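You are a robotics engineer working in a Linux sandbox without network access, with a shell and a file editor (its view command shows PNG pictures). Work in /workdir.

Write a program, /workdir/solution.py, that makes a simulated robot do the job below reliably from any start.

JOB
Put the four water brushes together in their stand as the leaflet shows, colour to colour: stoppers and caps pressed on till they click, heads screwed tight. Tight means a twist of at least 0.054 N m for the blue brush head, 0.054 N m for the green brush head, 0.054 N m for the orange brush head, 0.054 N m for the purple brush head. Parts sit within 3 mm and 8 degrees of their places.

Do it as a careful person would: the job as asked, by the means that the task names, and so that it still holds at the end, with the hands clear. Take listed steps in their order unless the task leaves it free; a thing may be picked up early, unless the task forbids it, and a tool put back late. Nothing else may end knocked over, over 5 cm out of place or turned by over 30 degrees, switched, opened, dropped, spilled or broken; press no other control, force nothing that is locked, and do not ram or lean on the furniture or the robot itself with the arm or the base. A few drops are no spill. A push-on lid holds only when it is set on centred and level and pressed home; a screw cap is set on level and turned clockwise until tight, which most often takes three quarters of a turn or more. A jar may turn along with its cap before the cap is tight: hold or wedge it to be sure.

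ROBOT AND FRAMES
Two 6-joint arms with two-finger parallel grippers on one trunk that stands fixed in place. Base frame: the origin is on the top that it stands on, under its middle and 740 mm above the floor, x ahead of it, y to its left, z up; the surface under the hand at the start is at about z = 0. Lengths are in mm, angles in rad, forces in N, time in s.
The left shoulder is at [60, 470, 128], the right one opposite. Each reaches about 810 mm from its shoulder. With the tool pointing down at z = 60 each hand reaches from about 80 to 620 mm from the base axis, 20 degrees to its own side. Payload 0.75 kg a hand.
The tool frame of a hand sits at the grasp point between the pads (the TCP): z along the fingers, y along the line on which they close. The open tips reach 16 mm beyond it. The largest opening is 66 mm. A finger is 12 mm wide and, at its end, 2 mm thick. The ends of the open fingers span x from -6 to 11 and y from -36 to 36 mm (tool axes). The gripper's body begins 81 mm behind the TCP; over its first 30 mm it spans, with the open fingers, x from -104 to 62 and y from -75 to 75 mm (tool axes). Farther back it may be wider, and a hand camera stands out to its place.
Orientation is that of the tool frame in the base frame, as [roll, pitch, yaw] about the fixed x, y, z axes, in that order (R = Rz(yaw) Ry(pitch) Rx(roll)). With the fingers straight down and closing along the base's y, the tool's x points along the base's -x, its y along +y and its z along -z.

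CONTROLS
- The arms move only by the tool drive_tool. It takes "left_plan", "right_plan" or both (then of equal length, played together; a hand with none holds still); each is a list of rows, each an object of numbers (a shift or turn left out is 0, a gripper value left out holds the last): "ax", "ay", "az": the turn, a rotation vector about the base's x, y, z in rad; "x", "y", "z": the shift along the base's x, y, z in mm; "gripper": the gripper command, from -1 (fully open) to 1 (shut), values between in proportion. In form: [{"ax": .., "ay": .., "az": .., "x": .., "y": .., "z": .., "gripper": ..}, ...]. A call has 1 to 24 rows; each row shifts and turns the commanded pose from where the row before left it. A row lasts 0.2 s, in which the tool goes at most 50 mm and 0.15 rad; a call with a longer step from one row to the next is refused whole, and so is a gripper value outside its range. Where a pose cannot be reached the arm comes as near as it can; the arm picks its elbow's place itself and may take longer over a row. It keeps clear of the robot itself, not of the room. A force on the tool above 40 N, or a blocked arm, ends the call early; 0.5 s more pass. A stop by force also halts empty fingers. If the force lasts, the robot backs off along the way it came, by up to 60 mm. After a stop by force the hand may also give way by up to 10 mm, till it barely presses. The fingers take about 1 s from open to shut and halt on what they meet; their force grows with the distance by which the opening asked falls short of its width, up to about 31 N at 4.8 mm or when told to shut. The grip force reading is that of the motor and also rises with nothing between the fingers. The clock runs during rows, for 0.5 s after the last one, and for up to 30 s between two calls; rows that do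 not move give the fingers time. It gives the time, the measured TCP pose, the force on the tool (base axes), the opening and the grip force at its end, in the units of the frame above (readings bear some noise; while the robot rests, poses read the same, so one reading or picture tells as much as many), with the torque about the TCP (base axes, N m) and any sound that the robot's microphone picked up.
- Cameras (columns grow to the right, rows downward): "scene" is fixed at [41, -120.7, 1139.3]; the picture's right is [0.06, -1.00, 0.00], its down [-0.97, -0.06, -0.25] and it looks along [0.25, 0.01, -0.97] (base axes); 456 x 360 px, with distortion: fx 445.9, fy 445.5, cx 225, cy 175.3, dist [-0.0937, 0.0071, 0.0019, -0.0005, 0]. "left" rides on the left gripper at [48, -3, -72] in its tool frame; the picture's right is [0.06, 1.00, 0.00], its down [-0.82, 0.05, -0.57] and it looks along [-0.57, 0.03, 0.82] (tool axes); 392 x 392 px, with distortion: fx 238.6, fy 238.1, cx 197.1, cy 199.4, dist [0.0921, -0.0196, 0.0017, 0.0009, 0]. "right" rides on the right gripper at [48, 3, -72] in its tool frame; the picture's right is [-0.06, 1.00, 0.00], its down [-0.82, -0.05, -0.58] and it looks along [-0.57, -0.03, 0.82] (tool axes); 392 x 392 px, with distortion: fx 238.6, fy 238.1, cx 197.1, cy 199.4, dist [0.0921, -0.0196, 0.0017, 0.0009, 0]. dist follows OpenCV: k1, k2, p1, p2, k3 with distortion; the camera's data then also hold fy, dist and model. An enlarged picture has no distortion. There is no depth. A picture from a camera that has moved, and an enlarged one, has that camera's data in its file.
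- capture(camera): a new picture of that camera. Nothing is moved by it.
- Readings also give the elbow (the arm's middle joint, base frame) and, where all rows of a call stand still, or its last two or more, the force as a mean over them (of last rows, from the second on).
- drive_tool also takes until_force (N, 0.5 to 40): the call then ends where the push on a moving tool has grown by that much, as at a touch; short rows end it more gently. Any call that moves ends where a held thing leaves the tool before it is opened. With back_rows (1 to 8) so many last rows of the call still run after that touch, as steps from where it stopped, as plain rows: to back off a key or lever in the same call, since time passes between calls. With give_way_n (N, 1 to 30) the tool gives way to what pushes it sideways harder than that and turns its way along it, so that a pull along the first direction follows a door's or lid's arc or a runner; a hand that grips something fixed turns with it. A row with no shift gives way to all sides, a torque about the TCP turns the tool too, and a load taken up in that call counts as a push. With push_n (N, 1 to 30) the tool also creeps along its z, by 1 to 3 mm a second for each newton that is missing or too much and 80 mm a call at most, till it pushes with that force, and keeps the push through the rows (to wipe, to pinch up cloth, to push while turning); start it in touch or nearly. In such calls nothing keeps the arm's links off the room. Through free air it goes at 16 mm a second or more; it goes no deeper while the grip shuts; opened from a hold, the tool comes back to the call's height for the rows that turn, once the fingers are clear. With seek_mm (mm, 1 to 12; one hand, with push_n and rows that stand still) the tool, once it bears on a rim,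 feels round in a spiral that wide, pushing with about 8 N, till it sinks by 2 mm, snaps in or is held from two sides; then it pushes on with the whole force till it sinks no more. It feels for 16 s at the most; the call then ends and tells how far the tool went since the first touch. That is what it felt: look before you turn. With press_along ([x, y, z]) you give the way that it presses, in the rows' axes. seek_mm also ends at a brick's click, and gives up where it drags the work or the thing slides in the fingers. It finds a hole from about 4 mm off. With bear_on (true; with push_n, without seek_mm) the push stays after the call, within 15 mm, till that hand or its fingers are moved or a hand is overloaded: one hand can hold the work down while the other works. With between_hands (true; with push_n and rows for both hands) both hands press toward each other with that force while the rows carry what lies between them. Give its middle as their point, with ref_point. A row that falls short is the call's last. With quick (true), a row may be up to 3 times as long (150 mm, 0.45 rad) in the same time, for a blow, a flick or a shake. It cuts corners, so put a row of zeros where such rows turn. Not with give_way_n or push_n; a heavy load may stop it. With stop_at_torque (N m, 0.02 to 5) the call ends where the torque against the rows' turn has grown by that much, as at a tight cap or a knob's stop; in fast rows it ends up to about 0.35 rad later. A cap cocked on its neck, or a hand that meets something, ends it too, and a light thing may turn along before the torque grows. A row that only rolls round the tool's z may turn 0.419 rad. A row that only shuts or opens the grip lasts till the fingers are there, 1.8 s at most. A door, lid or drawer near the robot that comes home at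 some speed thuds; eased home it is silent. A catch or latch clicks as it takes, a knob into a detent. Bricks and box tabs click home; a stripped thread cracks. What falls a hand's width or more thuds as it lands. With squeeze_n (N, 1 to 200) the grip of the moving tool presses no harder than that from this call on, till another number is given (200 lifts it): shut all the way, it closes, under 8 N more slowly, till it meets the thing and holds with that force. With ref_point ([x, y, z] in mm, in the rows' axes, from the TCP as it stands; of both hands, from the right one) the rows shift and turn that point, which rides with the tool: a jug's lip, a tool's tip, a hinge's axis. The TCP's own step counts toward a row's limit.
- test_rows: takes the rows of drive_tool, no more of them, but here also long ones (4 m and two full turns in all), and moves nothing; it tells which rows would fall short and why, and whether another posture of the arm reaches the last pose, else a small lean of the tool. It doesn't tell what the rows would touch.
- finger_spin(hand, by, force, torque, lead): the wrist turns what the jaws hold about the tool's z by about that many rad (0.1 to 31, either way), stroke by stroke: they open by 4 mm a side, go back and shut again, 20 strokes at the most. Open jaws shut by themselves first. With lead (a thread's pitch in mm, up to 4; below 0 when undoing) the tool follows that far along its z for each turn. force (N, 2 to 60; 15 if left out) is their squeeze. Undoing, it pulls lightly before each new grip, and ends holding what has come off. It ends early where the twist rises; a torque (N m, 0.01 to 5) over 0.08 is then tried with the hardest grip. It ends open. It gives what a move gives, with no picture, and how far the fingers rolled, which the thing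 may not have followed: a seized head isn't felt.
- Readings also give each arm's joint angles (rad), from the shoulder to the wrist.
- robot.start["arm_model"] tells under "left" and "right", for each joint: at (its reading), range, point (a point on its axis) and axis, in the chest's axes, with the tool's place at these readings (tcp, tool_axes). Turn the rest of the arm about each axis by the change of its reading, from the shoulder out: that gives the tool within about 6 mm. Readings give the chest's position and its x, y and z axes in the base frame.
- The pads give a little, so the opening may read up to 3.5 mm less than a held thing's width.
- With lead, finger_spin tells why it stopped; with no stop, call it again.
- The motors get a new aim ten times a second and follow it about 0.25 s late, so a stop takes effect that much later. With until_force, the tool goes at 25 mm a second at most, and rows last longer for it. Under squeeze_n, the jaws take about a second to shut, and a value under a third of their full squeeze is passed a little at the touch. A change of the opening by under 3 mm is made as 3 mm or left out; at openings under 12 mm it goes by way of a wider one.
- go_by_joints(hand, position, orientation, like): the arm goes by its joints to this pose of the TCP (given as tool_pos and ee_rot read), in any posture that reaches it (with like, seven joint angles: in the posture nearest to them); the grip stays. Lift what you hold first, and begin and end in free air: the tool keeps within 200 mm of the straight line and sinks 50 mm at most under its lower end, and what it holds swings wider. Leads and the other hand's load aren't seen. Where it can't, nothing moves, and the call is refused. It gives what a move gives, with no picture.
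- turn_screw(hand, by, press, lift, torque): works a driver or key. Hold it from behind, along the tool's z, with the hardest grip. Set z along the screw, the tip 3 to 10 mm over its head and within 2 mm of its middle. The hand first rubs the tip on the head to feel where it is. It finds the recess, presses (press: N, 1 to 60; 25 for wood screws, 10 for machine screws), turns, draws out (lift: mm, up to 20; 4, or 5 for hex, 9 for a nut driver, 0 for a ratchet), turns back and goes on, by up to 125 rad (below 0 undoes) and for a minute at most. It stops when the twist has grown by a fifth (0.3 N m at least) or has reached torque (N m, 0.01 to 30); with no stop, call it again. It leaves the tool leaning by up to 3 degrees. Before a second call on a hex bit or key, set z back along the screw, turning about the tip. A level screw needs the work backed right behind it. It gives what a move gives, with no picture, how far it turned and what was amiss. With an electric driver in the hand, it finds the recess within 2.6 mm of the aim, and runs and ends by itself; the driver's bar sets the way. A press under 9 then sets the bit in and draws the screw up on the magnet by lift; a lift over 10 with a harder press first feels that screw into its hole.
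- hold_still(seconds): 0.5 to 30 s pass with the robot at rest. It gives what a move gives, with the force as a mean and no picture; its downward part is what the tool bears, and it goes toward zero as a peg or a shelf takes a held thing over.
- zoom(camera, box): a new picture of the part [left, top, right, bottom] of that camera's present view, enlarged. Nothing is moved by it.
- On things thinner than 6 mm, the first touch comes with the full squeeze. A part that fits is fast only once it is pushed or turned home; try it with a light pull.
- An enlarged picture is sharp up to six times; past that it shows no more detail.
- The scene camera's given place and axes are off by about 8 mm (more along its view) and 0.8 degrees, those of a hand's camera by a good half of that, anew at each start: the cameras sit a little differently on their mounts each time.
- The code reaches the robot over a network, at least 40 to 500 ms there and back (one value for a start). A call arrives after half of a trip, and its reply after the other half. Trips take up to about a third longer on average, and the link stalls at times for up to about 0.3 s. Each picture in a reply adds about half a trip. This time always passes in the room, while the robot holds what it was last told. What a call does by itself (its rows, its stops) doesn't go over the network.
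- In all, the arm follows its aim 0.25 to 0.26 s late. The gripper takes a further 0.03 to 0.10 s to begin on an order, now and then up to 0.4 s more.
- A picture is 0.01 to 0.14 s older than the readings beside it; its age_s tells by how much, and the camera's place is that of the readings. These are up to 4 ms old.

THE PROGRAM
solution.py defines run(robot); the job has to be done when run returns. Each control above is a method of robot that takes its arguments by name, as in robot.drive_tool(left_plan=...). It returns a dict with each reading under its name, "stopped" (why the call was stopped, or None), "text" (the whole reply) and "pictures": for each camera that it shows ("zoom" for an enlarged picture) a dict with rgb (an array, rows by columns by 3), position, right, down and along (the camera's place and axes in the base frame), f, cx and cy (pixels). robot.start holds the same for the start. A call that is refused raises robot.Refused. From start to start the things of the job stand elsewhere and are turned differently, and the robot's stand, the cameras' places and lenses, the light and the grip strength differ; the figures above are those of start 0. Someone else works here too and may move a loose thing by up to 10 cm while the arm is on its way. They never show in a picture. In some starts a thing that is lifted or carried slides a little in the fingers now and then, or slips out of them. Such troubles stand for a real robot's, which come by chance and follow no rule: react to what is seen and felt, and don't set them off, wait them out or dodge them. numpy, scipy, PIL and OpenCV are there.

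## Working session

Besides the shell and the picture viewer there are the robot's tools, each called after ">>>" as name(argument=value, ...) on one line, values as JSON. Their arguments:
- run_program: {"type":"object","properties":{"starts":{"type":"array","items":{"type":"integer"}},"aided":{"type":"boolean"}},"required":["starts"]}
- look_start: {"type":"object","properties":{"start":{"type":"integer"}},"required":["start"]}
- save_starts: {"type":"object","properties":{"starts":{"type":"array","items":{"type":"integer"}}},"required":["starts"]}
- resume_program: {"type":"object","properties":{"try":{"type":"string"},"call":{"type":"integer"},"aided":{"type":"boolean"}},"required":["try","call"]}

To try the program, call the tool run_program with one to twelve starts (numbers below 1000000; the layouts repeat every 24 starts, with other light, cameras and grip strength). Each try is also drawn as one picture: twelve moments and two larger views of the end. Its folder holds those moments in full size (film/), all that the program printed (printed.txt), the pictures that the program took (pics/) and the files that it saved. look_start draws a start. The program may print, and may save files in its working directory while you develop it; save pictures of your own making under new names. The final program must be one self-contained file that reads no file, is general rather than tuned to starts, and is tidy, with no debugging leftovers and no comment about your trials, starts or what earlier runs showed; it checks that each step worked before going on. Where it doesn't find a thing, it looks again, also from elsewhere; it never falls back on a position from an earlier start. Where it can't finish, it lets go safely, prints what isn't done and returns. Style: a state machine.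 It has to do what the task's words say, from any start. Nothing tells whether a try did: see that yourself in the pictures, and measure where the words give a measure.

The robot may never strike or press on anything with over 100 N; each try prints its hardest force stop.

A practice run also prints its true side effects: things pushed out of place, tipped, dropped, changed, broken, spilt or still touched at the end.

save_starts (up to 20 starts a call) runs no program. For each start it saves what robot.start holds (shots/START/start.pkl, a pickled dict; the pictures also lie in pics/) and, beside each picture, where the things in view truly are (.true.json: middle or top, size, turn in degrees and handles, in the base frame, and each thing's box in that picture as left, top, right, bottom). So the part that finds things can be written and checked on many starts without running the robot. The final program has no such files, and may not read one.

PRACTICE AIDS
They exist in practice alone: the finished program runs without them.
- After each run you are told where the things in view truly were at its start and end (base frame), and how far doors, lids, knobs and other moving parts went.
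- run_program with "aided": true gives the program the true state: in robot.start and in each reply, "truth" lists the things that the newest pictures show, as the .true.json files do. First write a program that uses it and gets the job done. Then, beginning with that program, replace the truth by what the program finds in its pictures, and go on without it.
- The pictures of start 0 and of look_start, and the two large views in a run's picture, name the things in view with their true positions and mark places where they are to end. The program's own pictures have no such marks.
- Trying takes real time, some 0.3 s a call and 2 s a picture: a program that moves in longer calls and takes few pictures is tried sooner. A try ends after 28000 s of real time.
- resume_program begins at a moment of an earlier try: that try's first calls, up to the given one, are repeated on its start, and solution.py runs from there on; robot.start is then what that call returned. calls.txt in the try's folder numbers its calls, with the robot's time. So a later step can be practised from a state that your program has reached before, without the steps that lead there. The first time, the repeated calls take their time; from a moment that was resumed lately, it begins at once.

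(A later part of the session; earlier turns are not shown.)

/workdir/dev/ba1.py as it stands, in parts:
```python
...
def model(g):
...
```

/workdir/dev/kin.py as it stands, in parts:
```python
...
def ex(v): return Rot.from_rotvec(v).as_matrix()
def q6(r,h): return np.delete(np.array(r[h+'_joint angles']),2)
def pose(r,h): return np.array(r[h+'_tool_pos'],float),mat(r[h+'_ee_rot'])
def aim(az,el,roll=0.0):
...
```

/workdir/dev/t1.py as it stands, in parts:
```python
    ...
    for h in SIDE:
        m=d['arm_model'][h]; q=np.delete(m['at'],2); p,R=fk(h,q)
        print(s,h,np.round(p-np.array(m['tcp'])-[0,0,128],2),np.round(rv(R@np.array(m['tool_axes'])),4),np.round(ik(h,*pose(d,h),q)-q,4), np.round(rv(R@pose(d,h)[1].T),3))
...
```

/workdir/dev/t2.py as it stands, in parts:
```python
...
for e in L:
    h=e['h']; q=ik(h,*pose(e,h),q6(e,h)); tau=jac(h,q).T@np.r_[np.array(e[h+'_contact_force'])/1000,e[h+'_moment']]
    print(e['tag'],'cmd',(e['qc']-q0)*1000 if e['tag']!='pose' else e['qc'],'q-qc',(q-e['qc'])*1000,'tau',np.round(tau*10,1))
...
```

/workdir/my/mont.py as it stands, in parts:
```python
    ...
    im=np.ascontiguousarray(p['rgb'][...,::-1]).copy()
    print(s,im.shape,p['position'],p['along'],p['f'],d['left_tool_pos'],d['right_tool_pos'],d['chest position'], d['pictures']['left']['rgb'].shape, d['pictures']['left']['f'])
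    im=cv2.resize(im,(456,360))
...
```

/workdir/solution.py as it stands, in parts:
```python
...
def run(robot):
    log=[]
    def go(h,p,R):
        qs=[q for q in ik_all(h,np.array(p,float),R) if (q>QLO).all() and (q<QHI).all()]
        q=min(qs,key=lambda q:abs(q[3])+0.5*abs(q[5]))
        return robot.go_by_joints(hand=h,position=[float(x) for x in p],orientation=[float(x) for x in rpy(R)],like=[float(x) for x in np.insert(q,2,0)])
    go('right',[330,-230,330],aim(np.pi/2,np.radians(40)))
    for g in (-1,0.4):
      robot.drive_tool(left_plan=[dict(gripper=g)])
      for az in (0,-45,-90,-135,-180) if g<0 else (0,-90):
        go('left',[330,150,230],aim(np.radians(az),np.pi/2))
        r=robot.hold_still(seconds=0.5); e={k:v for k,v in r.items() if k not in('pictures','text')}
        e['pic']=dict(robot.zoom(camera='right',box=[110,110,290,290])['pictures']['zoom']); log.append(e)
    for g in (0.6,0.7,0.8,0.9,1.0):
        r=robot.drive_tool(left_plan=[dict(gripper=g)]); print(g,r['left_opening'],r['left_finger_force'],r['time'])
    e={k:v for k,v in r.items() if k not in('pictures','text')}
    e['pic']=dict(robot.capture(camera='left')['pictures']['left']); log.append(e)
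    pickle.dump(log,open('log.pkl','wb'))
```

```bash
cd /workdir; mkdir -p dev/src
cat > dev/src/a_geometry.py <<'E'
"""Puts four water brushes together in their stand.

Both arms first calibrate themselves on the stand and survey the table. Then each part is
picked up, turned upright, lined up by the hand camera, seated and checked, in the order of
the leaflet: barrels, stoppers, heads, caps. Lengths are in mm, angles in rad.
"""
import itertools
import numpy as np
import cv2
from scipy.optimize import least_squares
from scipy.spatial.transform import Rotation
import os, pickle, time  #DBG

# ---------------------------------------------------------------- geometry

X, Y, Z = np.eye(3)
rad = np.radians
norm = np.linalg.norm


def unit(v):
    return v / (norm(v, axis=-1, keepdims=True) + 1e-12)


def rot_x(a):
    c, s = np.cos(a), np.sin(a)
    return np.array([[1, 0, 0], [0, c, -s], [0, s, c]])


def rot_y(a):
    c, s = np.cos(a), np.sin(a)
    return np.array([[c, 0, s], [0, 1, 0], [-s, 0, c]])


def rot_z(a):
    c, s = np.cos(a), np.sin(a)
    return np.array([[c, -s, 0], [s, c, 0], [0, 0, 1]])


def turn(v):
    return cv2.Rodrigues(np.array(v, float))[0]


def turn_of(R):
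    return Rotation.from_matrix(R).as_rotvec()


def wrap(a):
    return (a + np.pi) % (2 * np.pi) - np.pi


def angle_between(a, b):
    return float(np.arccos(np.clip(unit(a) @ unit(b), -1, 1)))


def frame_along(z, x_hint):
    """Axes with the given z, and x as near as may be to the hint."""
    z = unit(np.asarray(z, float))
    y = np.cross(z, x_hint)
    y = unit(y if norm(y) > 1e-6 else np.cross(z, np.roll(x_hint, 1)))
    return np.column_stack([np.cross(y, z), y, z])


class Pose:
    """A rigid placement: axes R and origin p."""

    def __init__(self, R=None, p=(0, 0, 0)):
        self.R = np.eye(3) if R is None else R
        self.p = np.array(p, float)

    def __mul__(self, other):
        return Pose(self.R @ other.R, self.p + self.R @ other.p)

    def __call__(self, points):
        return np.asarray(points, float) @ self.R.T + self.p

    def inverse(self):
        return Pose(self.R.T, -self.p @ self.R)

    def local(self, points):
        return (np.asarray(points, float) - self.p) @ self.R

    def shifted(self, shift):
        return Pose(self.R, self.p + shift)

    def nudged(self, step):
        """The pose after a shift (step[:3]) and a turn (step[3:]) in its own axes."""
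        return Pose(self.R @ turn(step[3:]), self.p + self.R @ step[:3])

    def step_to(self, other):
        return np.r_[self.local(other.p), turn_of(self.R.T @ other.R)]

    @property
    def axis(self):
        return self.R[:, 2]


def flat_pose(x, y, yaw):
    return Pose(rot_z(yaw), (x, y, 0))


def yaw_of(pose):
    return float(np.arctan2(pose.R[1, 0], pose.R[0, 0]))


def pointing(azimuth, dip, roll=0.0):
    """Tool axes that point along an azimuth, dipped below level; at roll 0 the camera is below."""
    return rot_z(azimuth) @ rot_y(dip) @ rot_x(roll) @ rot_y(np.pi / 2)


class Chain:
    """Kinematics of one six-joint arm."""
    UPPER = np.array([59.55, 0, 300.0])
    FORE = 300.0
    HAND = 199.75
    TOOL = rot_y(np.pi / 2)
    MASS = (0.9, 0.75, 0.9)

    def __init__(self, model, chest):
        keep = [0, 1, 3, 4, 5, 6]
        self.low, self.high = np.array(model["range"], float)[keep].T
        self.shoulder = np.array(model["point"][1], float) + [0, 0, round(chest[2])]
        mirror = np.sign(model["axis"][0][2])
        self.sign = np.array([mirror, 1, 1, mirror, 1, mirror])

    def links(self, q):
        """The tool's pose, a point on each joint's axis, and the axes."""
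        q = q * self.sign
        waist = rot_z(q[0])
        upper = waist @ rot_y(q[1])
        fore = upper @ rot_y(q[2] - np.pi / 2)
        rolled = fore @ rot_x(q[3])
        hand = rolled @ rot_y(q[4]) @ rot_x(q[5])
        elbow = self.shoulder + upper @ self.UPPER
        wrist = elbow + fore[:, 0] * self.FORE
        points = np.array([self.shoulder, self.shoulder, elbow, wrist, wrist, wrist])
        axes = np.array([Z, waist[:, 1], waist[:, 1], fore[:, 0], rolled[:, 1], hand[:, 0]])
        return Pose(hand @ self.TOOL, wrist + hand[:, 0] * self.HAND), points, axes * self.sign[:, None]

    def forward(self, q):
        return self.links(q)[0]

    def jacobian(self, q):
        tool, points, axes = self.links(q)
        return np.vstack([np.cross(axes, tool.p - points).T, axes.T])

    def weight_torque(self, q):
        """What the arm's own weight puts on each joint, in N m."""
        tool, points, axes = self.links(q)
        shoulder, elbow, wrist = points[1:4]
        centres = (shoulder + 0.75 * (elbow - shoulder), (elbow + wrist) / 2, wrist + 85 * tool.axis)
        torque = np.zeros(6)
        for mass, centre, n in zip(self.MASS, centres, (2, 3, 6)):
            arm = centre - points[:n]
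            torque[:n] += 0.00981 * mass * (axes[:n, 1] * arm[:, 0] - axes[:n, 0] * arm[:, 1])
        return torque

    def inverse(self, tool):
        """Both wrist solutions, or none where the pose is out of reach."""
        w = tool.p - tool.axis * self.HAND - self.shoulder
        out, reach, upper = np.hypot(w[0], w[1]), norm(w), norm(self.UPPER)
        if not 60 < reach < upper + self.FORE - 0.01:
            return []
        waist = np.arctan2(w[1], w[0])
        rise = np.arctan2(w[2], out) + np.arccos((upper ** 2 + reach ** 2 - self.FORE ** 2) / (2 * upper * reach))
        lean = np.arctan2(self.UPPER[2], self.UPPER[0]) - rise
        dip = np.arctan2(upper * np.sin(rise) - w[2], out - upper * np.cos(rise))
        M = (rot_z(waist) @ rot_y(dip)).T @ tool.R @ self.TOOL.T
        bend = np.arccos(np.clip(M[0, 0], -1, 1))
        return [self.sign * [waist, lean, dip - lean + np.pi / 2, np.arctan2(s * M[1, 0], -s * M[2, 0]),
                             s * bend, np.arctan2(s * M[0, 1], s * M[0, 2])] for s in (1, -1)]

    def room(self, q):
        """How far the joints are from their nearest end."""
        return float(min((q - self.low).min(), (self.high - q).min()))

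    def postures(self, tool, margin=0.1):
        return [q for q in self.inverse(tool) if self.room(q) > margin and q[2] > 0.42]

    def nearest(self, tool, near):
        found = [near + wrap(q - near) for q in self.inverse(tool)]
        return min(found, key=lambda q: np.abs(q - near).sum()) if found else None

    def blend(self, tool, q_read, trust):
        """Joint angles that agree best with a pose reading and with angles known to within trust."""
        q = q_read.copy()
        weight = np.repeat([1 / 0.15, 1 / 0.001], 3)
        for _ in range(2):
            now = self.forward(q)
            miss = np.r_[tool.p - now.p, turn_of(tool.R @ now.R.T)]
            A = np.vstack([self.jacobian(q) * weight[:, None], np.eye(6) / trust])
            q = q + np.linalg.lstsq(A, np.r_[miss * weight, (q_read - q) / trust], rcond=None)[0]
        return q
E
cat > dev/src/b_vision.py <<'E'


# ---------------------------------------------------------------- pictures

COLOURS = ("blue", "green", "orange", "purple")
DARK = "dark"


def likeness(rgb, colour):
    """How much pixels look like a colour, on a scale on which a clear edge is a step of about 1."""
    r, g, b = (np.log(rgb[..., i] + 10.0) for i in range(3))
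    if colour == "blue":
        return np.clip(np.minimum(b - r + 0.45, 2 * (g - r) + 0.5), -0.2, 1.2)
    if colour == "green":
        return np.clip(1.6 * np.minimum(g - r + 0.2, g - b + 0.1), -0.2, 1.2)
    if colour == "purple":
        return np.clip(1.5 * np.minimum(b - g + 0.2, r - g + 0.2), -0.2, 1.2)
    if colour == "orange":
        return np.clip(np.minimum(r - b - 0.5, 2.5 * (r - g)), -0.2, 1.5)
    return -0.8 * r


def finger_outline(opening):
    """Corners of the two fingers in the tool frame."""
    levels = ((16, -2, 7, 2), (0, -8, 11, 10), (-20, -17, 21, 19), (-38, -25, 31, 26), (-62, -22, 27, 27))
    return [np.array([(x, side * (opening / 2 + y), z) for z, back, front, thick in levels
                      for x in (back, front) for y in (0, thick)], float) for side in (1, -1)]


class View:
    """A picture without distortion, with the place of its camera."""

    def __init__(self, picture, camera, tool, opening):
        self.rgb = np.asarray(picture["rgb"], np.float32)
        self.f = np.array([picture["f"], picture.get("fy", picture["f"])], float)
        self.centre = np.array([picture["cx"], picture["cy"]], float)
        self.size = np.array(self.rgb.shape[1::-1])
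        self.camera, self.tool = camera, tool
        self.maps = {}
        self.open = np.ones(self.rgb.shape[:2], np.float32)
        for finger in finger_outline(opening):
            self.hide(tool(finger), 1.0)

    def project(self, points):
        local = self.camera.local(points)
        return local[..., :2] / np.maximum(local[..., 2:], 1.0) * self.f + self.centre

    def rays(self, pixels):
        flat = (np.asarray(pixels, float) - self.centre) / self.f
        return unit(np.concatenate([flat, np.ones_like(flat[..., :1])], -1)) @ self.camera.R.T

    def on_level(self, pixels, height):
        rays = self.rays(pixels)
        return self.camera.p + rays * (height - self.camera.p[2]) / np.minimum(rays[..., 2:], -1e-3)

    def scale(self, point):
        """Pixels per mm at a point."""
        return self.f[0] / max(self.camera.local(point)[2], 1.0)

    def hull(self, points):
        return cv2.convexHull(np.clip(self.project(points), -2e4, 2e4).round().astype(np.int32))

    def hide(self, corners, margin):
        """Marks what lies behind a convex thing as not seen."""
        hull = self.hull(corners)
        cv2.fillConvexPoly(self.open, hull, 0)
        cv2.polylines(self.open, [hull], True, 0, max(1, int(2 * margin * self.f[0] / 90)))

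    def sample(self, image, pixels, border=None):
        grid = np.clip(pixels, -1e3, 1e4).reshape(-1, pixels.shape[-2], 2).astype(np.float32)
        mode = cv2.BORDER_REPLICATE if border is None else cv2.BORDER_CONSTANT
        out = [cv2.remap(image, grid[i:i + 30000], None, cv2.INTER_LINEAR, borderMode=mode, borderValue=border or 0)
               for i in range(0, len(grid), 30000)]
        return np.concatenate(out).reshape(pixels.shape[:-1] + image.shape[2:])

    def sees(self, points):
        return self.sample(self.open, self.project(points), 0) > 0.99

    def map(self, colour):
        if colour not in self.maps:
            self.maps[colour] = likeness(cv2.GaussianBlur(self.rgb, (0, 0), 0.7), colour).astype(np.float32)
        return self.maps[colour]


class Edges:
    """Points on a thing's edges, in its own frame, each with the edge's direction, the way to its
    inner side, and the colour that this side has."""

    def __init__(self, points, along, inward, colours):
        self.points, self.along, self.inward = (np.array(a, float).reshape(-1, 3) for a in (points, along, inward))
        self.colours = np.array(colours)

    def only(self, keep):
        return Edges(self.points[keep], self.along[keep], self.inward[keep], self.colours[keep])

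    def in_view(self, view, pose):
        """Their pixels and the outward normals in the picture."""
        pixels = view.project(pose(self.points))
        along = unit(view.project(pose(self.points + 0.05 * self.along)) - pixels)
        normals = np.column_stack([along[:, 1], -along[:, 0]])
        inward = view.project(pose(self.points + 0.05 * self.inward)) - pixels
        return pixels, normals * np.where((inward * normals).sum(1) > 0, -1, 1)[:, None]


def find_edges(view, pixels, normals, colours, reach):
    """For each point, how far along its normal the picture shows the edge, and whether it does."""
    step, half = 0.5, 4
    n = int(np.ceil(reach / step)) + 2 * half
    offsets = np.arange(-n, n + 1) * step
    places = pixels[:, None] + normals[:, None] * offsets[None, :, None]
    profile = view.sample(view.rgb, places)
    value = np.zeros(profile.shape[:2])
    for colour in set(colours):
        value[colours == colour] = likeness(profile[colours == colour], colour)
    total = np.cumsum(value, 1)
    at = np.arange(2 * half, len(offsets) - 2 * half)
    drop = ((total[:, at - 1] - total[:, at - half - 2]) - (total[:, at + half + 1] - total[:, at])) / (half + 1)
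    best = np.argmax(drop * (1 - 0.25 * (offsets[at] / reach) ** 2), 1)
    rows, k = np.arange(len(pixels)), at[best]
    window = profile[rows[:, None], k[:, None] + np.arange(-half - 1, half + 2)]
    inner, outer = window[:, :2].mean(1), window[:, -2:].mean(1)
    contrast = inner - outer
    share = np.einsum("nkc,nc->nk", window[:, 1:-1] - outer[:, None], contrast) / ((contrast ** 2).sum(1)[:, None] + 1)
    share = np.clip(share, -0.1, 1.1)
    found = offsets[k] + step * (share.sum(1) - half - 0.5)
    seen = view.sample(view.open, (pixels + normals * found[:, None])[None], 0)[0] > 0.99
    return found, seen & (drop[rows, best] > 0.17)


class Fit:
    """A fitted pose, the share of the edge points in view that agree with it, and their number."""

    def __init__(self, pose, share=0.0, count=0, information=None):
        self.pose, self.share, self.count, self.information = pose, share, count, information


def fit_pose(shape, views, start, spread, reaches, prior=None):
    """Moves a shape till its edges lie on those in the views.

    spread: how far the pose may be from the prior (a 6 x 6 covariance or six deviations, own axes).
    reaches: how far from the shape an edge is sought, in mm, round by round.
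    """
    spread = np.asarray(spread, float)
    stiffness = np.linalg.inv(spread) if spread.ndim == 2 else np.diag(spread ** -2.0)
    pose, prior, result = start, prior or start, Fit(start)
    for reach in reaches:
        rows, misses, widths, total = [], [], [], 0
        for view in views:
            edges = shape.edges(view, pose)
            if len(edges.points):
                edges = edges.only(view.sees(pose(edges.points)[None])[0])
            if len(edges.points) == 0:
                continue
            total += len(edges.points)
            scale = view.scale(pose(edges.points.mean(0)))
            pixels, normals = edges.in_view(view, pose)
            found, good = find_edges(view, pixels, normals, edges.colours, max(2.0, reach * scale))
            steps = np.diag([0.01] * 3 + [1e-4] * 3)
            slope = [((view.project(pose.nudged(s)(edges.points)) - pixels) * normals).sum(1) / s.sum() for s in steps]
            noise = 0.8 + 0.08 * scale
            rows.append(np.array(slope).T[good] / noise)
            misses.append(found[good] / noise)
            widths.append(np.full(good.sum(), max(0.45, 0.22 * reach * scale) / noise))
        if total == 0 or sum(map(len, misses)) < 8:
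            return Fit(pose)
        J, miss, width = np.vstack(rows), np.concatenate(misses), np.concatenate(widths)
        step, pull = np.zeros(6), pose.step_to(prior)
        for widen in (3, 2, 1.4, 1, 1, 1):
            weight = 1 / (1 + ((miss - J @ step) / (widen * width)) ** 2) ** 1.5
            information = J.T @ (J * weight[:, None])
            step = np.linalg.solve(information + stiffness, J.T @ (weight * miss) + stiffness @ pull)
        pose = pose.nudged(step)
        agree = int((np.abs(miss - J @ step) < 1.0).sum())
        result = Fit(pose, agree / total, agree, information)
    return result


def blobs(view, colour, level, least):
    """Pixel lists of the patches of a colour."""
    mask = ((view.map(colour) > level) & (view.open > 0.5)).astype(np.uint8)
    count, labels, stats, _ = cv2.connectedComponentsWithStats(mask)
    return [np.argwhere(labels == i)[:, ::-1].astype(float) for i in range(1, count) if stats[i, 4] >= least]
E
cat > dev/src/c_stand.py <<'E'


# ---------------------------------------------------------------- the stand

class StandShape:
    """The stand. Its x runs along the row of holes from blue to purple; the colour marks are at -y."""
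    TOP, PLATE, FLOOR = 46.0, 6.0, 14.0
    HOLE_X = dict(zip(COLOURS, (-90.0, -30.0, 30.0, 90.0)))
    G = dict(hx=11.0, hy=8.4, px=14.0, p0=-30.8, p1=-14.8, b0=-34.0, b1=26.0, s0=20.0, s1=36.0, pl=125.0, w0=-49.0, w1=41.0, ph=6.0, bl=125.0)

    def __init__(self, g=None):
        g = self.g = g or self.G
        rows = []

        def line(a, b, inward, colour, n, facing, hole=None):
            a, b = np.array(a, float), np.array(b, float)
            for t in (np.arange(n) + 1) / (n + 1):
                rows.append((a + t * (b - a), unit(b - a), inward, colour, facing, hole))

        def rectangle(centre, u, v, colour, facing, hole=None):
            centre = np.array(centre, float)
            for a, b, n in ((u, v, 5), (v, u, 4)):
                for s in (1, -1):
                    line(centre + s * b - a, centre + s * b + a, -s * unit(b), colour, n, facing, hole)

        for colour, x in self.HOLE_X.items():
            rectangle((x, 0, self.TOP), g["hx"] * X, g["hy"] * Y, DARK, Z, colour)
            if colour != "orange":
                rectangle((x, (g["p0"] + g["p1"]) / 2, self.TOP), g["px"] * X, (g["p1"] - g["p0"]) / 2 * Y, colour, Z)
                rectangle((x, g["b0"], (g["s0"] + g["s1"]) / 2), g["px"] * X, (g["s1"] - g["s0"]) / 2 * Z, colour, -Y)
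        for s, block, plate in ((-1, g["b0"], g["w0"]), (1, g["b1"], g["w1"])):
            line((-120, block, g["ph"]), (120, block, g["ph"]), s * Y, DARK, 14, s * Y)
            line((-120, plate, 0), (120, plate, 0), Z, DARK, 14, s * Y)
        self.all = Edges(*list(zip(*rows))[:4])
        self.facing = np.array([row[4] for row in rows])
        self.hole = np.array([row[5] or "" for row in rows])
        self.filled = set()

    def edges(self, view, pose):
        to_eye = unit(pose.local(view.camera.p) - self.all.points)
        keep = ((to_eye * self.facing).sum(1) > 0.15) & (view.camera.local(pose(self.all.points))[:, 2] > 25)
        return self.all.only(keep & ~np.isin(self.hole, list(self.filled)))


def contrast_score(view, shape, pose):
    """A rough measure of how well a shape's edges lie on those of the picture."""
    edges = shape.edges(view, pose)
    if len(edges.points) == 0:
        return 0.0
    inner, outer = (view.project(pose(edges.points + s * edges.inward)) for s in (2.5, -2.5))
    seen = view.sample(view.open, inner[None], 0)[0] > 0.99
    score = 0.0
    for colour in set(edges.colours[seen]):
        take = seen & (edges.colours == colour)
        step = view.sample(view.map(colour), inner[take][None]) - view.sample(view.map(colour), outer[take][None])
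        score += np.clip(step, -0.4, 0.4).sum()
    return score


def stand_guesses(view):
    """Poses of the stand that would put two of its colour marks on patches in the picture."""
    g = StandShape.G
    marks = {}
    for colour in ("blue", "green", "purple"):
        marks[colour] = []
        for pixels in blobs(view, colour, 0.45, 12):
            if view.rays(pixels.mean(0))[2] < -0.3:
                points = view.on_level(pixels, StandShape.TOP)
                if 6 < np.sqrt(points.var(0).sum()) < 15:
                    marks[colour].append(points.mean(0))
    for one, two in itertools.combinations(marks, 2):
        gap = StandShape.HOLE_X[two] - StandShape.HOLE_X[one]
        for a, b in itertools.product(marks[one], marks[two]):
            stretch = norm(b - a) / gap
            if 0.8 < stretch < 1.25:
                middle = view.camera.p + ((a + b) / 2 - view.camera.p) / stretch
                R = rot_z(np.arctan2(*(b - a)[1::-1]))
                mark = [(StandShape.HOLE_X[one] + StandShape.HOLE_X[two]) / 2, (g["p0"] + g["p1"]) / 2, StandShape.TOP]
                yield Pose(R, middle - R @ mark)


def fit_stand(view, shape, expected):
    """The stand as it appears in a view, sought at the expected pose first and then anywhere."""
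    spread, best = (30, 30, 30, 0.1, 0.1, 0.1), Fit(None)
    if expected is not None:
        best = fit_pose(shape, [view], expected, spread, (4, 3, 2, 1.5, 1))
    if best.share < 0.75:
        guesses = sorted(stand_guesses(view), key=lambda pose: -contrast_score(view, shape, pose))
        for guess in guesses[:3]:
            fit = fit_pose(shape, [view], guess, spread, (7, 5, 4, 3, 2, 1.5, 1))
            if fit.count * fit.share > best.count * best.share:
                best = fit
    return best if best.share > 0.6 and best.count > 70 else None
E
cat > dev/src/e_world.py <<'E'


# ---------------------------------------------------------------- what the arms must keep clear of

def box_distance(points, low, high):
    beyond = np.maximum(np.array(low) - points, points - np.array(high))
    return norm(np.maximum(beyond, 0), axis=1) + np.minimum(beyond.max(1), 0)


def rod_distances(points, starts, ends):
    """Distances of points (rows) from line segments (columns)."""
    span = ends - starts
    offset = points[:, None] - starts
    t = np.clip((offset * span).sum(2) / ((span ** 2).sum(1) + 1e-9), 0, 1)
    return norm(offset - t[..., None] * span, axis=2)


def drum_distance(points, centre, radius, top):
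    out, up = norm(points[:, :2] - centre[:2], axis=1) - radius, points[:, 2] - top
    return np.hypot(np.maximum(out, 0), np.maximum(up, 0)) + np.minimum(np.maximum(out, up), 0)


HAND_BALLS = np.array(
    [(x, y, -85, 15) for x in (-11, 11) for y in (-64, -40, -14, 14, 40, 64)]
    + [(50, 0, -82, 14), (32, 0, -86, 10), (-52, 0, -120, 18), (-12, 0, -112, 33), (0, 0, -150, 44), (0, 0, -197, 42)]
    + [(x, y, z, 19) for x, z in ((-102, -110), (-80, -120)) for y in (-11, 11)], float)


def finger_balls(opening):
    """The fingers' surfaces as small balls (x, y, z, radius) in the tool frame."""
    rows = []
    for z in (15.5, 12, 8, 4, 0, -6, -13, -21, -30, -40, -52, -64):
        back = np.interp(z, (-64, -40, 0, 16), (-22, -26, -8, -1.5))
        front = np.interp(z, (-64, -40, 0, 16), (26, 31, 11, 6.5))
        thick = np.interp(z, (-64, -40, -20, 0, 16), (27, 26, 19, 10, 2))
        r = 0.5 if z > 10 else min(0.3 * thick, 6)
        rows += [(x, side * (opening / 2 + y), z, r) for side in (1, -1) for y in (r, thick - r)
                 for x in (back + r, (back + front) / 2, front - r)]
    return np.array(rows)


class World:
    """The room, which is fixed, and the things on the table as far as they are known."""
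    BACK_WALL, SIDE_WALL = 715.0, -630.0
    LEAFLET_HALF, LEAFLET_HEIGHT, LEAFLET_LEAN = 210.0, 266.0, rad(20)

    def __init__(self):
        self.stand = None
        self.board = None
        self.leaflet = None
        self.parts = {}
        self.arms = []
        self.floor = 70.0

    def leaflet_distance(self, points):
        """The leaflet's frame is at the middle of its foot, with x towards its back."""
        pose, half = (self.leaflet, self.LEAFLET_HALF) if self.leaflet else (flat_pose(420, 0, 0), 320)
        x, y, z = pose.local(points).T
        front = z * np.sin(self.LEAFLET_LEAN) - x * np.cos(self.LEAFLET_LEAN)
        return np.maximum(np.maximum(front, z - self.LEAFLET_HEIGHT), np.abs(y) - half) - 4

    def distance(self, points, arm, skip=(), table=True):
        """How far points are from the nearest thing other than the given arm and the skipped things."""
        x, y, z = points.T
        found = [self.BACK_WALL - x, y - self.SIDE_WALL, self.leaflet_distance(points),
                 drum_distance(points, np.zeros(3), 54, 62),
                 box_distance(points, (250, 420, 0), (720, 1500, 40)),
                 box_distance(points, (500, 500, 0), (720, 1500, 270))]
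        if table:
            found.append(z - self.floor)
        if self.stand and "stand" not in skip:
            local, g = self.stand.local(points), StandShape.G
            found.append(box_distance(local, (-g["bl"], g["b0"], 0), (g["bl"], g["b1"], StandShape.TOP)))
            found.append(box_distance(local, (-g["pl"], g["w0"], 0), (g["pl"], g["w1"], g["ph"])))
        if self.board and "board" not in skip:
            found.append(BoardShape.distance(self.board.local(points)))
        rods = [(np.array([0, 0, 60.0]), np.array([0, 0, 130.0]), 42), (np.array([0, 0, 130.0]), np.array([-110, 0, 800.0]), 36)]
        for other in self.arms:
            base = other.chain.shoulder
            found += [drum_distance(points, base, 106, 22), drum_distance(points, base, 66, 80)]
            if other is not arm:
                rods += other.rods()
        for part in self.parts.values():
            if part not in skip:
                rods += part.rods()
        starts, ends, radii = (np.array(column) for column in zip(*rods))
        found.append((rod_distances(points, starts, ends) - radii).min(1))
        return np.min(found, 0)

    def clearance(self, arm, q, opening=None, skip=(), load=True):
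        """The least gap between the arm at true joint angles q, with its load, and anything else."""
        tool, joints, _ = arm.chain.links(q)
        shoulder, elbow, wrist = joints[1:4]
        balls = np.vstack([arm.finger_balls(opening), HAND_BALLS] + ([arm.load_balls()] if load and arm.load else []))
        hand = tool(balls[:, :3])
        forearm = wrist + np.outer((0.17, 0.33, 0.55, 0.78, 1.0), elbow - wrist)
        gaps = self.distance(np.vstack([hand, forearm]), arm, skip) - np.r_[balls[:, 3], 40, 40, 30, 30, 42]
        own = rod_distances(hand, np.array([shoulder - 60 * Z, shoulder]), np.array([shoulder + 30 * Z, elbow]))
        return float(min(gaps.min(), (own - [62, 36] - balls[:, 3:]).min()))
E
cat > dev/src/f_arm.py <<'E'


# ---------------------------------------------------------------- one arm

class Trouble(Exception):
    """A step did not work out; the state machine decides what follows."""


class Arm:
    """An arm, with what is known about the gap between its readings and its true pose.

    'Motor' angles are those that the readings give; 'true' angles are those of the links.
    """
    ERROR_SPREAD = np.r_[[0.02, 0.012, 0.012, 0.04, 0.04, 0.04], [0.001, 0.002, 0.008, 0.008], [4.0] * 3, [0.007] * 3]
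    FRICTION = np.array([5.0, 9.5, 7.0, 6.0, 4.0, 9.0]) / 1000
    DROOP = np.array([0.0, 1.9, 2.2, 0.0, 3.0, 0.0]) / 1000

    def __init__(self, robot, side, world):
        start = robot.start
        self.robot, self.side, self.world = robot, side, world
        self.chain = Chain(start["arm_model"][side], start["chest position"])
        self.errors = np.zeros(len(self.ERROR_SPREAD))
        self.load = None
        self.sounds = ""
        self.ball_cache = {}
        self.read(start)
        picture = start["pictures"][side]
        self.lens = {key: picture[key] for key in ("f", "cx", "cy", "dist")}
        self.frame = np.array(picture["rgb"].shape[1::-1], float)
        self.mount = self.chain.forward(self.motor).inverse() * self.camera_pose(picture)
        self.command = self.motor.copy()
        self.anchored = False

    @staticmethod
    def camera_pose(picture):
        U, _, V = np.linalg.svd(np.array([picture["right"], picture["down"], picture["along"]], float).T)
        return Pose(U @ V, picture["position"])

    def read(self, reply):
        side = self.side
        tool = Pose(Rotation.from_euler("xyz", reply[side + "_ee_rot"]).as_matrix(), reply[side + "_tool_pos"])
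        self.motor = self.chain.blend(tool, np.delete(np.array(reply[side + "_joint angles"], float), 2), 0.0007)
        self.opening = float(reply[side + "_opening"])
        self.force = np.array(reply.get(side + "_mean force", reply[side + "_contact_force"]), float)
        self.reply = reply

    # -- calibrated model

    def offsets(self, q, errors=None):
        errors = self.errors if errors is None else errors
        return errors[:6] + np.r_[0, errors[6:10], 0] * self.chain.weight_torque(q)

    def true_angles(self, motor=None):
        motor = self.motor if motor is None else motor
        return motor + self.offsets(motor)

    def motor_angles(self, q):
        return q - self.offsets(q - self.errors[:6])

    def tool(self):
        return self.chain.forward(self.true_angles())

    def camera_mount(self, errors=None):
        return self.mount.nudged((self.errors if errors is None else errors)[10:])

    def camera(self, motor, errors):
        return self.chain.forward(motor + self.offsets(motor, errors)) * self.camera_mount(errors)

    # -- shape

    def finger_balls(self, opening=None):
        key = round(self.opening if opening is None else opening)
        if key not in self.ball_cache:
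            self.ball_cache[key] = finger_balls(key)
        return self.ball_cache[key]

    def load_balls(self):
        return self.load.balls(self.load.grip)

    def rods(self):
        tool, joints, _ = self.chain.links(self.true_angles())
        return [(joints[1], joints[2], 55), (joints[2], joints[3], 50), (joints[3], tool.p, 50),
                (tool([0, -60, -85]), tool([0, 60, -85]), 35), (tool([50, 0, -85]), tool([-100, 0, -115]), 35)]

    # -- pictures

    def look(self, points=None, margin=0.0):
        """A picture of the hand camera: all of its view, or enlarged to the given points."""
        box = np.r_[0, 0, self.frame]
        if points is not None:
            local = (self.tool() * self.camera_mount()).local(points)
            flat = local[:, :2] / np.maximum(local[:, 2:], 1.0)
            pixels = flat * (1 + self.lens["dist"][0] * np.minimum((flat ** 2).sum(1, keepdims=True), 1.5))
            pixels = np.clip(pixels * self.lens["f"] + [self.lens["cx"], self.lens["cy"]], 0, self.frame)
            half = np.ptp(pixels, axis=0).max() / 2 + margin * self.lens["f"] / max(local[:, 2].mean(), 40)
            half = np.clip(half, self.frame.min() / 12, self.frame.min() / 2)
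            middle = np.clip((pixels.min(0) + pixels.max(0)) / 2, half, self.frame - half)
            box = np.r_[middle - half, middle + half]
        reply = self.robot.zoom(camera=self.side, box=[int(round(v)) for v in box])
        picture = reply["pictures"]["zoom"]
        self.motor = self.chain.blend(self.camera_pose(picture) * self.mount.inverse(), self.motor, 0.002)
        view = View(picture, self.tool() * self.camera_mount(), self.tool(), self.opening)
        view.arm, view.motor = self, self.motor.copy()
        DBG.view(view, picture, reply)  #DBG
        return view

    # -- motion

    def call(self, name, **arguments):
        reply = getattr(self.robot, name)(**arguments)
        self.read(reply)
        self.sounds += str(reply.get("sound", ""))
        if reply["stopped"]:
            self.anchored = False
        DBG.call(self, name, arguments, reply)  #DBG
        return reply

    def droop(self, motor):
        return self.DROOP * self.chain.weight_torque(motor)

    def swing(self, q):
        """Goes by the joints to true angles q, to within the joints' friction."""
        motor = self.motor_angles(q)
        command = np.clip(motor - self.droop(motor), self.chain.low + 0.01, self.chain.high - 0.01)
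        tool = self.chain.forward(command)
        try:
            reply = self.call("go_by_joints", hand=self.side, position=tool.p.tolist(),
                              orientation=Rotation.from_matrix(tool.R).as_euler("xyz").tolist(),
                              like=np.insert(command, 2, 0).tolist())
        except self.robot.Refused as refusal:
            raise Trouble(f"the arm refused a move ({refusal})")
        if reply["stopped"] or np.abs(self.motor - motor).max() > 0.12:
            self.anchored = False
            raise Trouble(f"a move fell short ({reply['stopped']})")
        self.command, self.anchored = command, True

    def way_is_clear(self, start, goal, gap):
        """Whether the straight way in joint space keeps the gap, or as much of it as its ends have."""
        ends = [self.chain.forward(q).p for q in (start, goal)]
        own = [min(gap, self.world.clearance(self, q) - 1.5) for q in (start, goal)]
        steps = int(np.ceil(np.abs((goal - start) * [550, 550, 450, 220, 220, 120]).sum() / 22))
        for t in sorted(np.arange(1, steps) / steps, key=lambda t: abs(t - 0.5)):
            q = start + t * (goal - start)
            p = self.chain.forward(q).p
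            need = min([gap] + [o + 0.2 * norm(p - end) for o, end in zip(own, ends)])
            if self.world.clearance(self, q) < need:
                return False
        return True

    def lifted(self, q, height):
        """A posture above q, drawn in towards the shoulder where it has to be."""
        tool = self.chain.forward(q)
        inward = unit((self.chain.shoulder - tool.p) * [1, 1, 0])
        for draw in (0, 40, 90, 150):
            found = self.chain.nearest(tool.shifted(height * Z + draw * inward), q)
            if found is not None and self.chain.room(found) > 0.03 and self.world.clearance(self, found) > 15:
                return found
        return None

    def route(self, goal, gap=22):
        """Postures to go through, the goal last, or None."""
        start = self.true_angles()
        if self.way_is_clear(start, goal, gap):
            return [goal]
        ups, downs = ([v for v in (self.lifted(q, h) for h in (70, 150, 240)) if v is not None] for q in (start, goal))
        middles = [v for v in (self.lifted((start + goal) / 2, h) for h in (60, 140, 240)) if v is not None]
        hubs = [np.r_[q[0], -0.35, 1.55, q[3:]] for q in ((start + goal) / 2, goal, start)]
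        known = {}

        def clear(a, b):
            key = (id(a), id(b))
            if key not in known:
                known[key] = self.way_is_clear(a, b, gap)
            return known[key]

        options = itertools.chain(([v] for v in middles + ups + downs + hubs), itertools.product(ups, downs),
                                  itertools.product(ups, hubs, downs))
        for vias in options:
            way = [start, *vias, goal]
            if all(self.world.clearance(self, v) > 15 for v in vias) and all(map(clear, way, way[1:])):
                return way[1:]
        return None

    def travel(self, goals):
        """Goes to the first of the given postures that it can get to."""
        for goal in itertools.islice(goals, 6):
            way = self.route(goal)
            if way is None:
                continue
            try:
                for q in way:
                    self.swing(q)
                return goal
            except Trouble as trouble:
                DBG.say("travel:", trouble)  #DBG
                if "refused" not in str(trouble):
                    raise
        raise Trouble("no clear way")

    def effort(self, q):
        return float(np.abs(q - self.true_angles()) @ [1, 1, 1, 0.45, 0.45, 0.3] + 0.25 * abs(q[3]))

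    def look_postures(self, target, distance, directions, raised=0.3, rolls=range(0, 360, 30), gap=25):
        """Clear postures in which the camera looks at a target, best first.

        directions: (way of looking, cost) pairs. raised: how far above the picture's middle the target is.
        """
        mount, found = self.camera_mount().inverse(), []
        for direction, cost in directions:
            for roll in rolls:
                R = frame_along(direction, X) @ rot_z(rad(roll)) @ rot_x(-raised)
                tool = Pose(R, target - distance * unit(direction)) * mount
                found += [(cost + self.effort(q), q) for q in self.chain.postures(tool, 0.15)]
        for _, q in sorted(found, key=lambda item: item[0]):
            if self.world.clearance(self, q) > gap:
                yield q

    def park(self):
        """Moves the arm out of the other one's way."""
        home = np.array([0.12, -0.3, 1.65, 0, 1.75, 0.1])
        if np.abs(self.true_angles() - home)[:3].max() > 0.1:
            self.travel([home])


def downward(most, cost=2.0):
    """Ways of looking down, with a cost that grows with the slant."""
    return [(-Z, 0.0)] + [(rot_z(a) @ rot_y(s) @ -Z, cost * s) for s in np.arange(0.2, most + 0.01, 0.2)
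                          for a in rad(np.arange(0, 360, 45))]


class Calibration:
    """Fits the joint and camera errors of both arms, and the stand's pose, to sightings of the stand."""

    def __init__(self, world):
        self.world = world
        self.sightings = []
        self.places = []

    def add(self, view, fit, moved=False):
        if moved or not self.places:
            self.places.append(np.r_[fit.pose.p[:2], yaw_of(fit.pose)])
        floor = np.diag(np.repeat([0.3, 0.0012], 3) ** 2)
        covariance = np.linalg.inv(fit.information + np.diag(np.repeat([30, 0.2], 3) ** -2.0)) + floor
        whiten = np.linalg.cholesky(np.linalg.inv(covariance)).T
        self.sightings.append((view.arm, view.motor, view.camera.inverse() * fit.pose, whiten, len(self.places) - 1))

    def misfits(self, x):
        arms = self.world.arms
        n = len(Arm.ERROR_SPREAD)
        errors = {arm: x[i * n:(i + 1) * n] * Arm.ERROR_SPREAD for i, arm in enumerate(arms)}
        places = [flat_pose(*place) for place in x[2 * n:].reshape(-1, 3)]
        return np.array([whiten @ (arm.camera(motor, errors[arm]) * seen).step_to(places[place])
                         for arm, motor, seen, whiten, place in self.sightings])

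    def solve(self):
        """Returns how badly each sighting agrees with the result, in standard deviations."""
        arms, n = self.world.arms, len(Arm.ERROR_SPREAD)

        def residuals(x):
            misfits = self.misfits(x)
            soften = (1 + (misfits ** 2).sum(1, keepdims=True) / 30) ** -0.4
            return np.r_[(misfits * soften).ravel(), x[:2 * n]]

        x = np.concatenate([arm.errors / Arm.ERROR_SPREAD for arm in arms] + self.places)
        x = least_squares(residuals, x, x_scale="jac", ftol=1e-4, max_nfev=25).x
        for i, arm in enumerate(arms):
            arm.errors = x[i * n:(i + 1) * n] * Arm.ERROR_SPREAD
        self.places = list(x[2 * n:].reshape(-1, 3))
        self.world.stand = flat_pose(*self.places[-1])
        return norm(self.misfits(x), axis=1)
E
cat > dev/src/y_debug.py <<'E'


class Debug:
    def __init__(self):
        self.n = 0; self.truth = {}; self.time = 0; self.calls = 0; self.tag = ''; self.t0 = time.time(); self.moves = []
    def say(self, *a):
        with np.printoptions(precision=2, suppress=True, linewidth=200):
            print(f"[{self.time:.0f}s c{self.calls} v{self.n}]", *[f'{x:.2f}' if isinstance(x, float) else x for x in a], flush=True)
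    def take(self, reply):
        self.calls += 1
        for t in reply.get('truth') or []: self.truth[t['name']] = t
    def view(self, view, picture, reply):
        self.take(reply); self.n += 1; view.n = self.n
        os.makedirs('v', exist_ok=True)
        pickle.dump(dict(picture={k: picture[k] for k in picture.keys()}, side=view.arm.side, motor=view.motor, opening=view.arm.opening, camera=(view.camera.R, view.camera.p),
                         tool=(view.tool.R, view.tool.p), truth=reply.get('truth'), tag=self.tag, time=self.time, errors=view.arm.errors.copy()), open(f'v/{self.n:04d}.pkl', 'wb'))
    def call(self, arm, name, arguments, reply):
        self.take(reply); self.time = reply['time']
        extra = [l for l in reply['text'].split('\n') if not l.startswith(('left_', 'right_', 'chest', 'time', 'truth', 'right joints', 'left joints'))]
        if extra: self.say('   reply', name, arm.side, extra, reply['stopped'])
    def dump(self, name, obj):
        pickle.dump(obj, open(name + '.pkl', 'wb'))
DBG = Debug()
E
cat > dev/build.py <<'E'
import glob,sys,os
final='final' in sys.argv; main=[a for a in sys.argv[1:] if a.endswith('.py')]
fs=sorted(glob.glob('/workdir/dev/src/*.py'))
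if final: fs=[f for f in fs if 'y_debug' not in f]
s=''.join(open(f).read() for f in fs)+''.join('\n\n'+open(f).read() for f in main)
if final: s=''.join(l for l in s.splitlines(True) if '#DBG' not in l)
open('/workdir/dev/lib.py' if 'lib' in sys.argv else '/workdir/solution.py','w').write(s)
compile(s,'solution.py','exec')
E
cat > dev/m_survey.py <<'E'
def run(robot):
    world = World(); arms = world.arms = [Arm(robot, s, world) for s in ("left", "right")]
    cal = Calibration(world); shape = StandShape(); moves = []
    def go(arm, goals):
        before = arm.motor.copy(); arm.travel(goals); arm.call('hold_still', seconds=0.5)
        moves.append((arm.side, before, arm.command.copy(), arm.motor.copy(), arm.force.copy()))
    for arm in arms: arm.park()
    for arm in arms:
        s = np.sign(arm.chain.shoulder[1]); DBG.tag = 'cal'
        if world.stand is None:
            go(arm, arm.look_postures(np.array([280, -10, 46.]), 340, downward(0.6)))
            view = arm.look(); fit = fit_stand(view, shape, None); DBG.say('first', fit and (fit.pose.p, yaw_of(fit.pose), fit.share, fit.count))
            cal.add(view, fit); cal.solve()
        for az, dip, dist, roll in ((0, 75, 260, 0), (45, 50, 220, 0), (-45, 50, 220, 0), (0, 40, 190, 0), (0, 70, 220, 90), (30, 80, 220, 180), (-30, 70, 220, -90), (-20, 55, 230, 150), (20, 35, 240, 30)):
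            target = world.stand([0, -4, 40]); radial = np.arctan2(*(target - arm.chain.shoulder)[1::-1])
            found = []
            for da, dd, dr in itertools.product((0, -15, 15), (0, -8, 8), (0, -25, 25)):
                R = rot_z(radial + rad(az + da)) @ rot_y(rad(dip + dd)) @ rot_x(rad(roll + dr)) @ np.array([[0, 0, 1], [1, 0, 0], [0, 1, 0.]]) @ rot_x(-0.35)
                d = rot_z(radial + rad(az + da)) @ rot_y(rad(dip + dd)) @ X
                tool = Pose(R, target - dist * d) * arm.camera_mount().inverse()
                found += [(abs(da) + abs(dd) + abs(dr) + 10 * arm.effort(q), q) for q in arm.chain.postures(tool, 0.15)]
            try: go(arm, (q for _, q in sorted(found, key=lambda i: i[0]) if world.clearance(arm, q) > 20))
            except Trouble as t: DBG.say(az, dip, t); continue
            view = arm.look(); fit = fit_stand(view, shape, world.stand)
            DBG.say(arm.side, az, dip, roll, fit and (np.round(world.stand.step_to(fit.pose) * [1, 1, 1, 57, 57, 57], 1), round(fit.share, 2), fit.count))
            if fit: cal.add(view, fit); m = cal.solve()
        DBG.say(m, arm.errors * 1000); DBG.tag = 'survey'
        for k, y in enumerate((270, 90) if s > 0 else (-90, -270, -450)):
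            for x in (170, 335, 490)[::1 if k % 2 else -1]:
                target = np.array([x, y, 10.])
                try: go(arm, arm.look_postures(target, 340, downward(0.6), 0.42))
                except Trouble as t: DBG.say(x, y, t); continue
                arm.look(target[None], 135)
        arm.park()
    DBG.dump('cal', dict(moves=moves, stand=(world.stand.R, world.stand.p), errors=[a.errors for a in arms], mounts=[(a.mount.R, a.mount.p) for a in arms], truth=DBG.truth))
    DBG.say('stand', world.stand.p, np.degrees(yaw_of(world.stand)), DBG.truth.get('brush stand'), 'real', time.time() - DBG.t0)
E
python3 dev/build.py dev/m_survey.py
```

```text
(no output)
```

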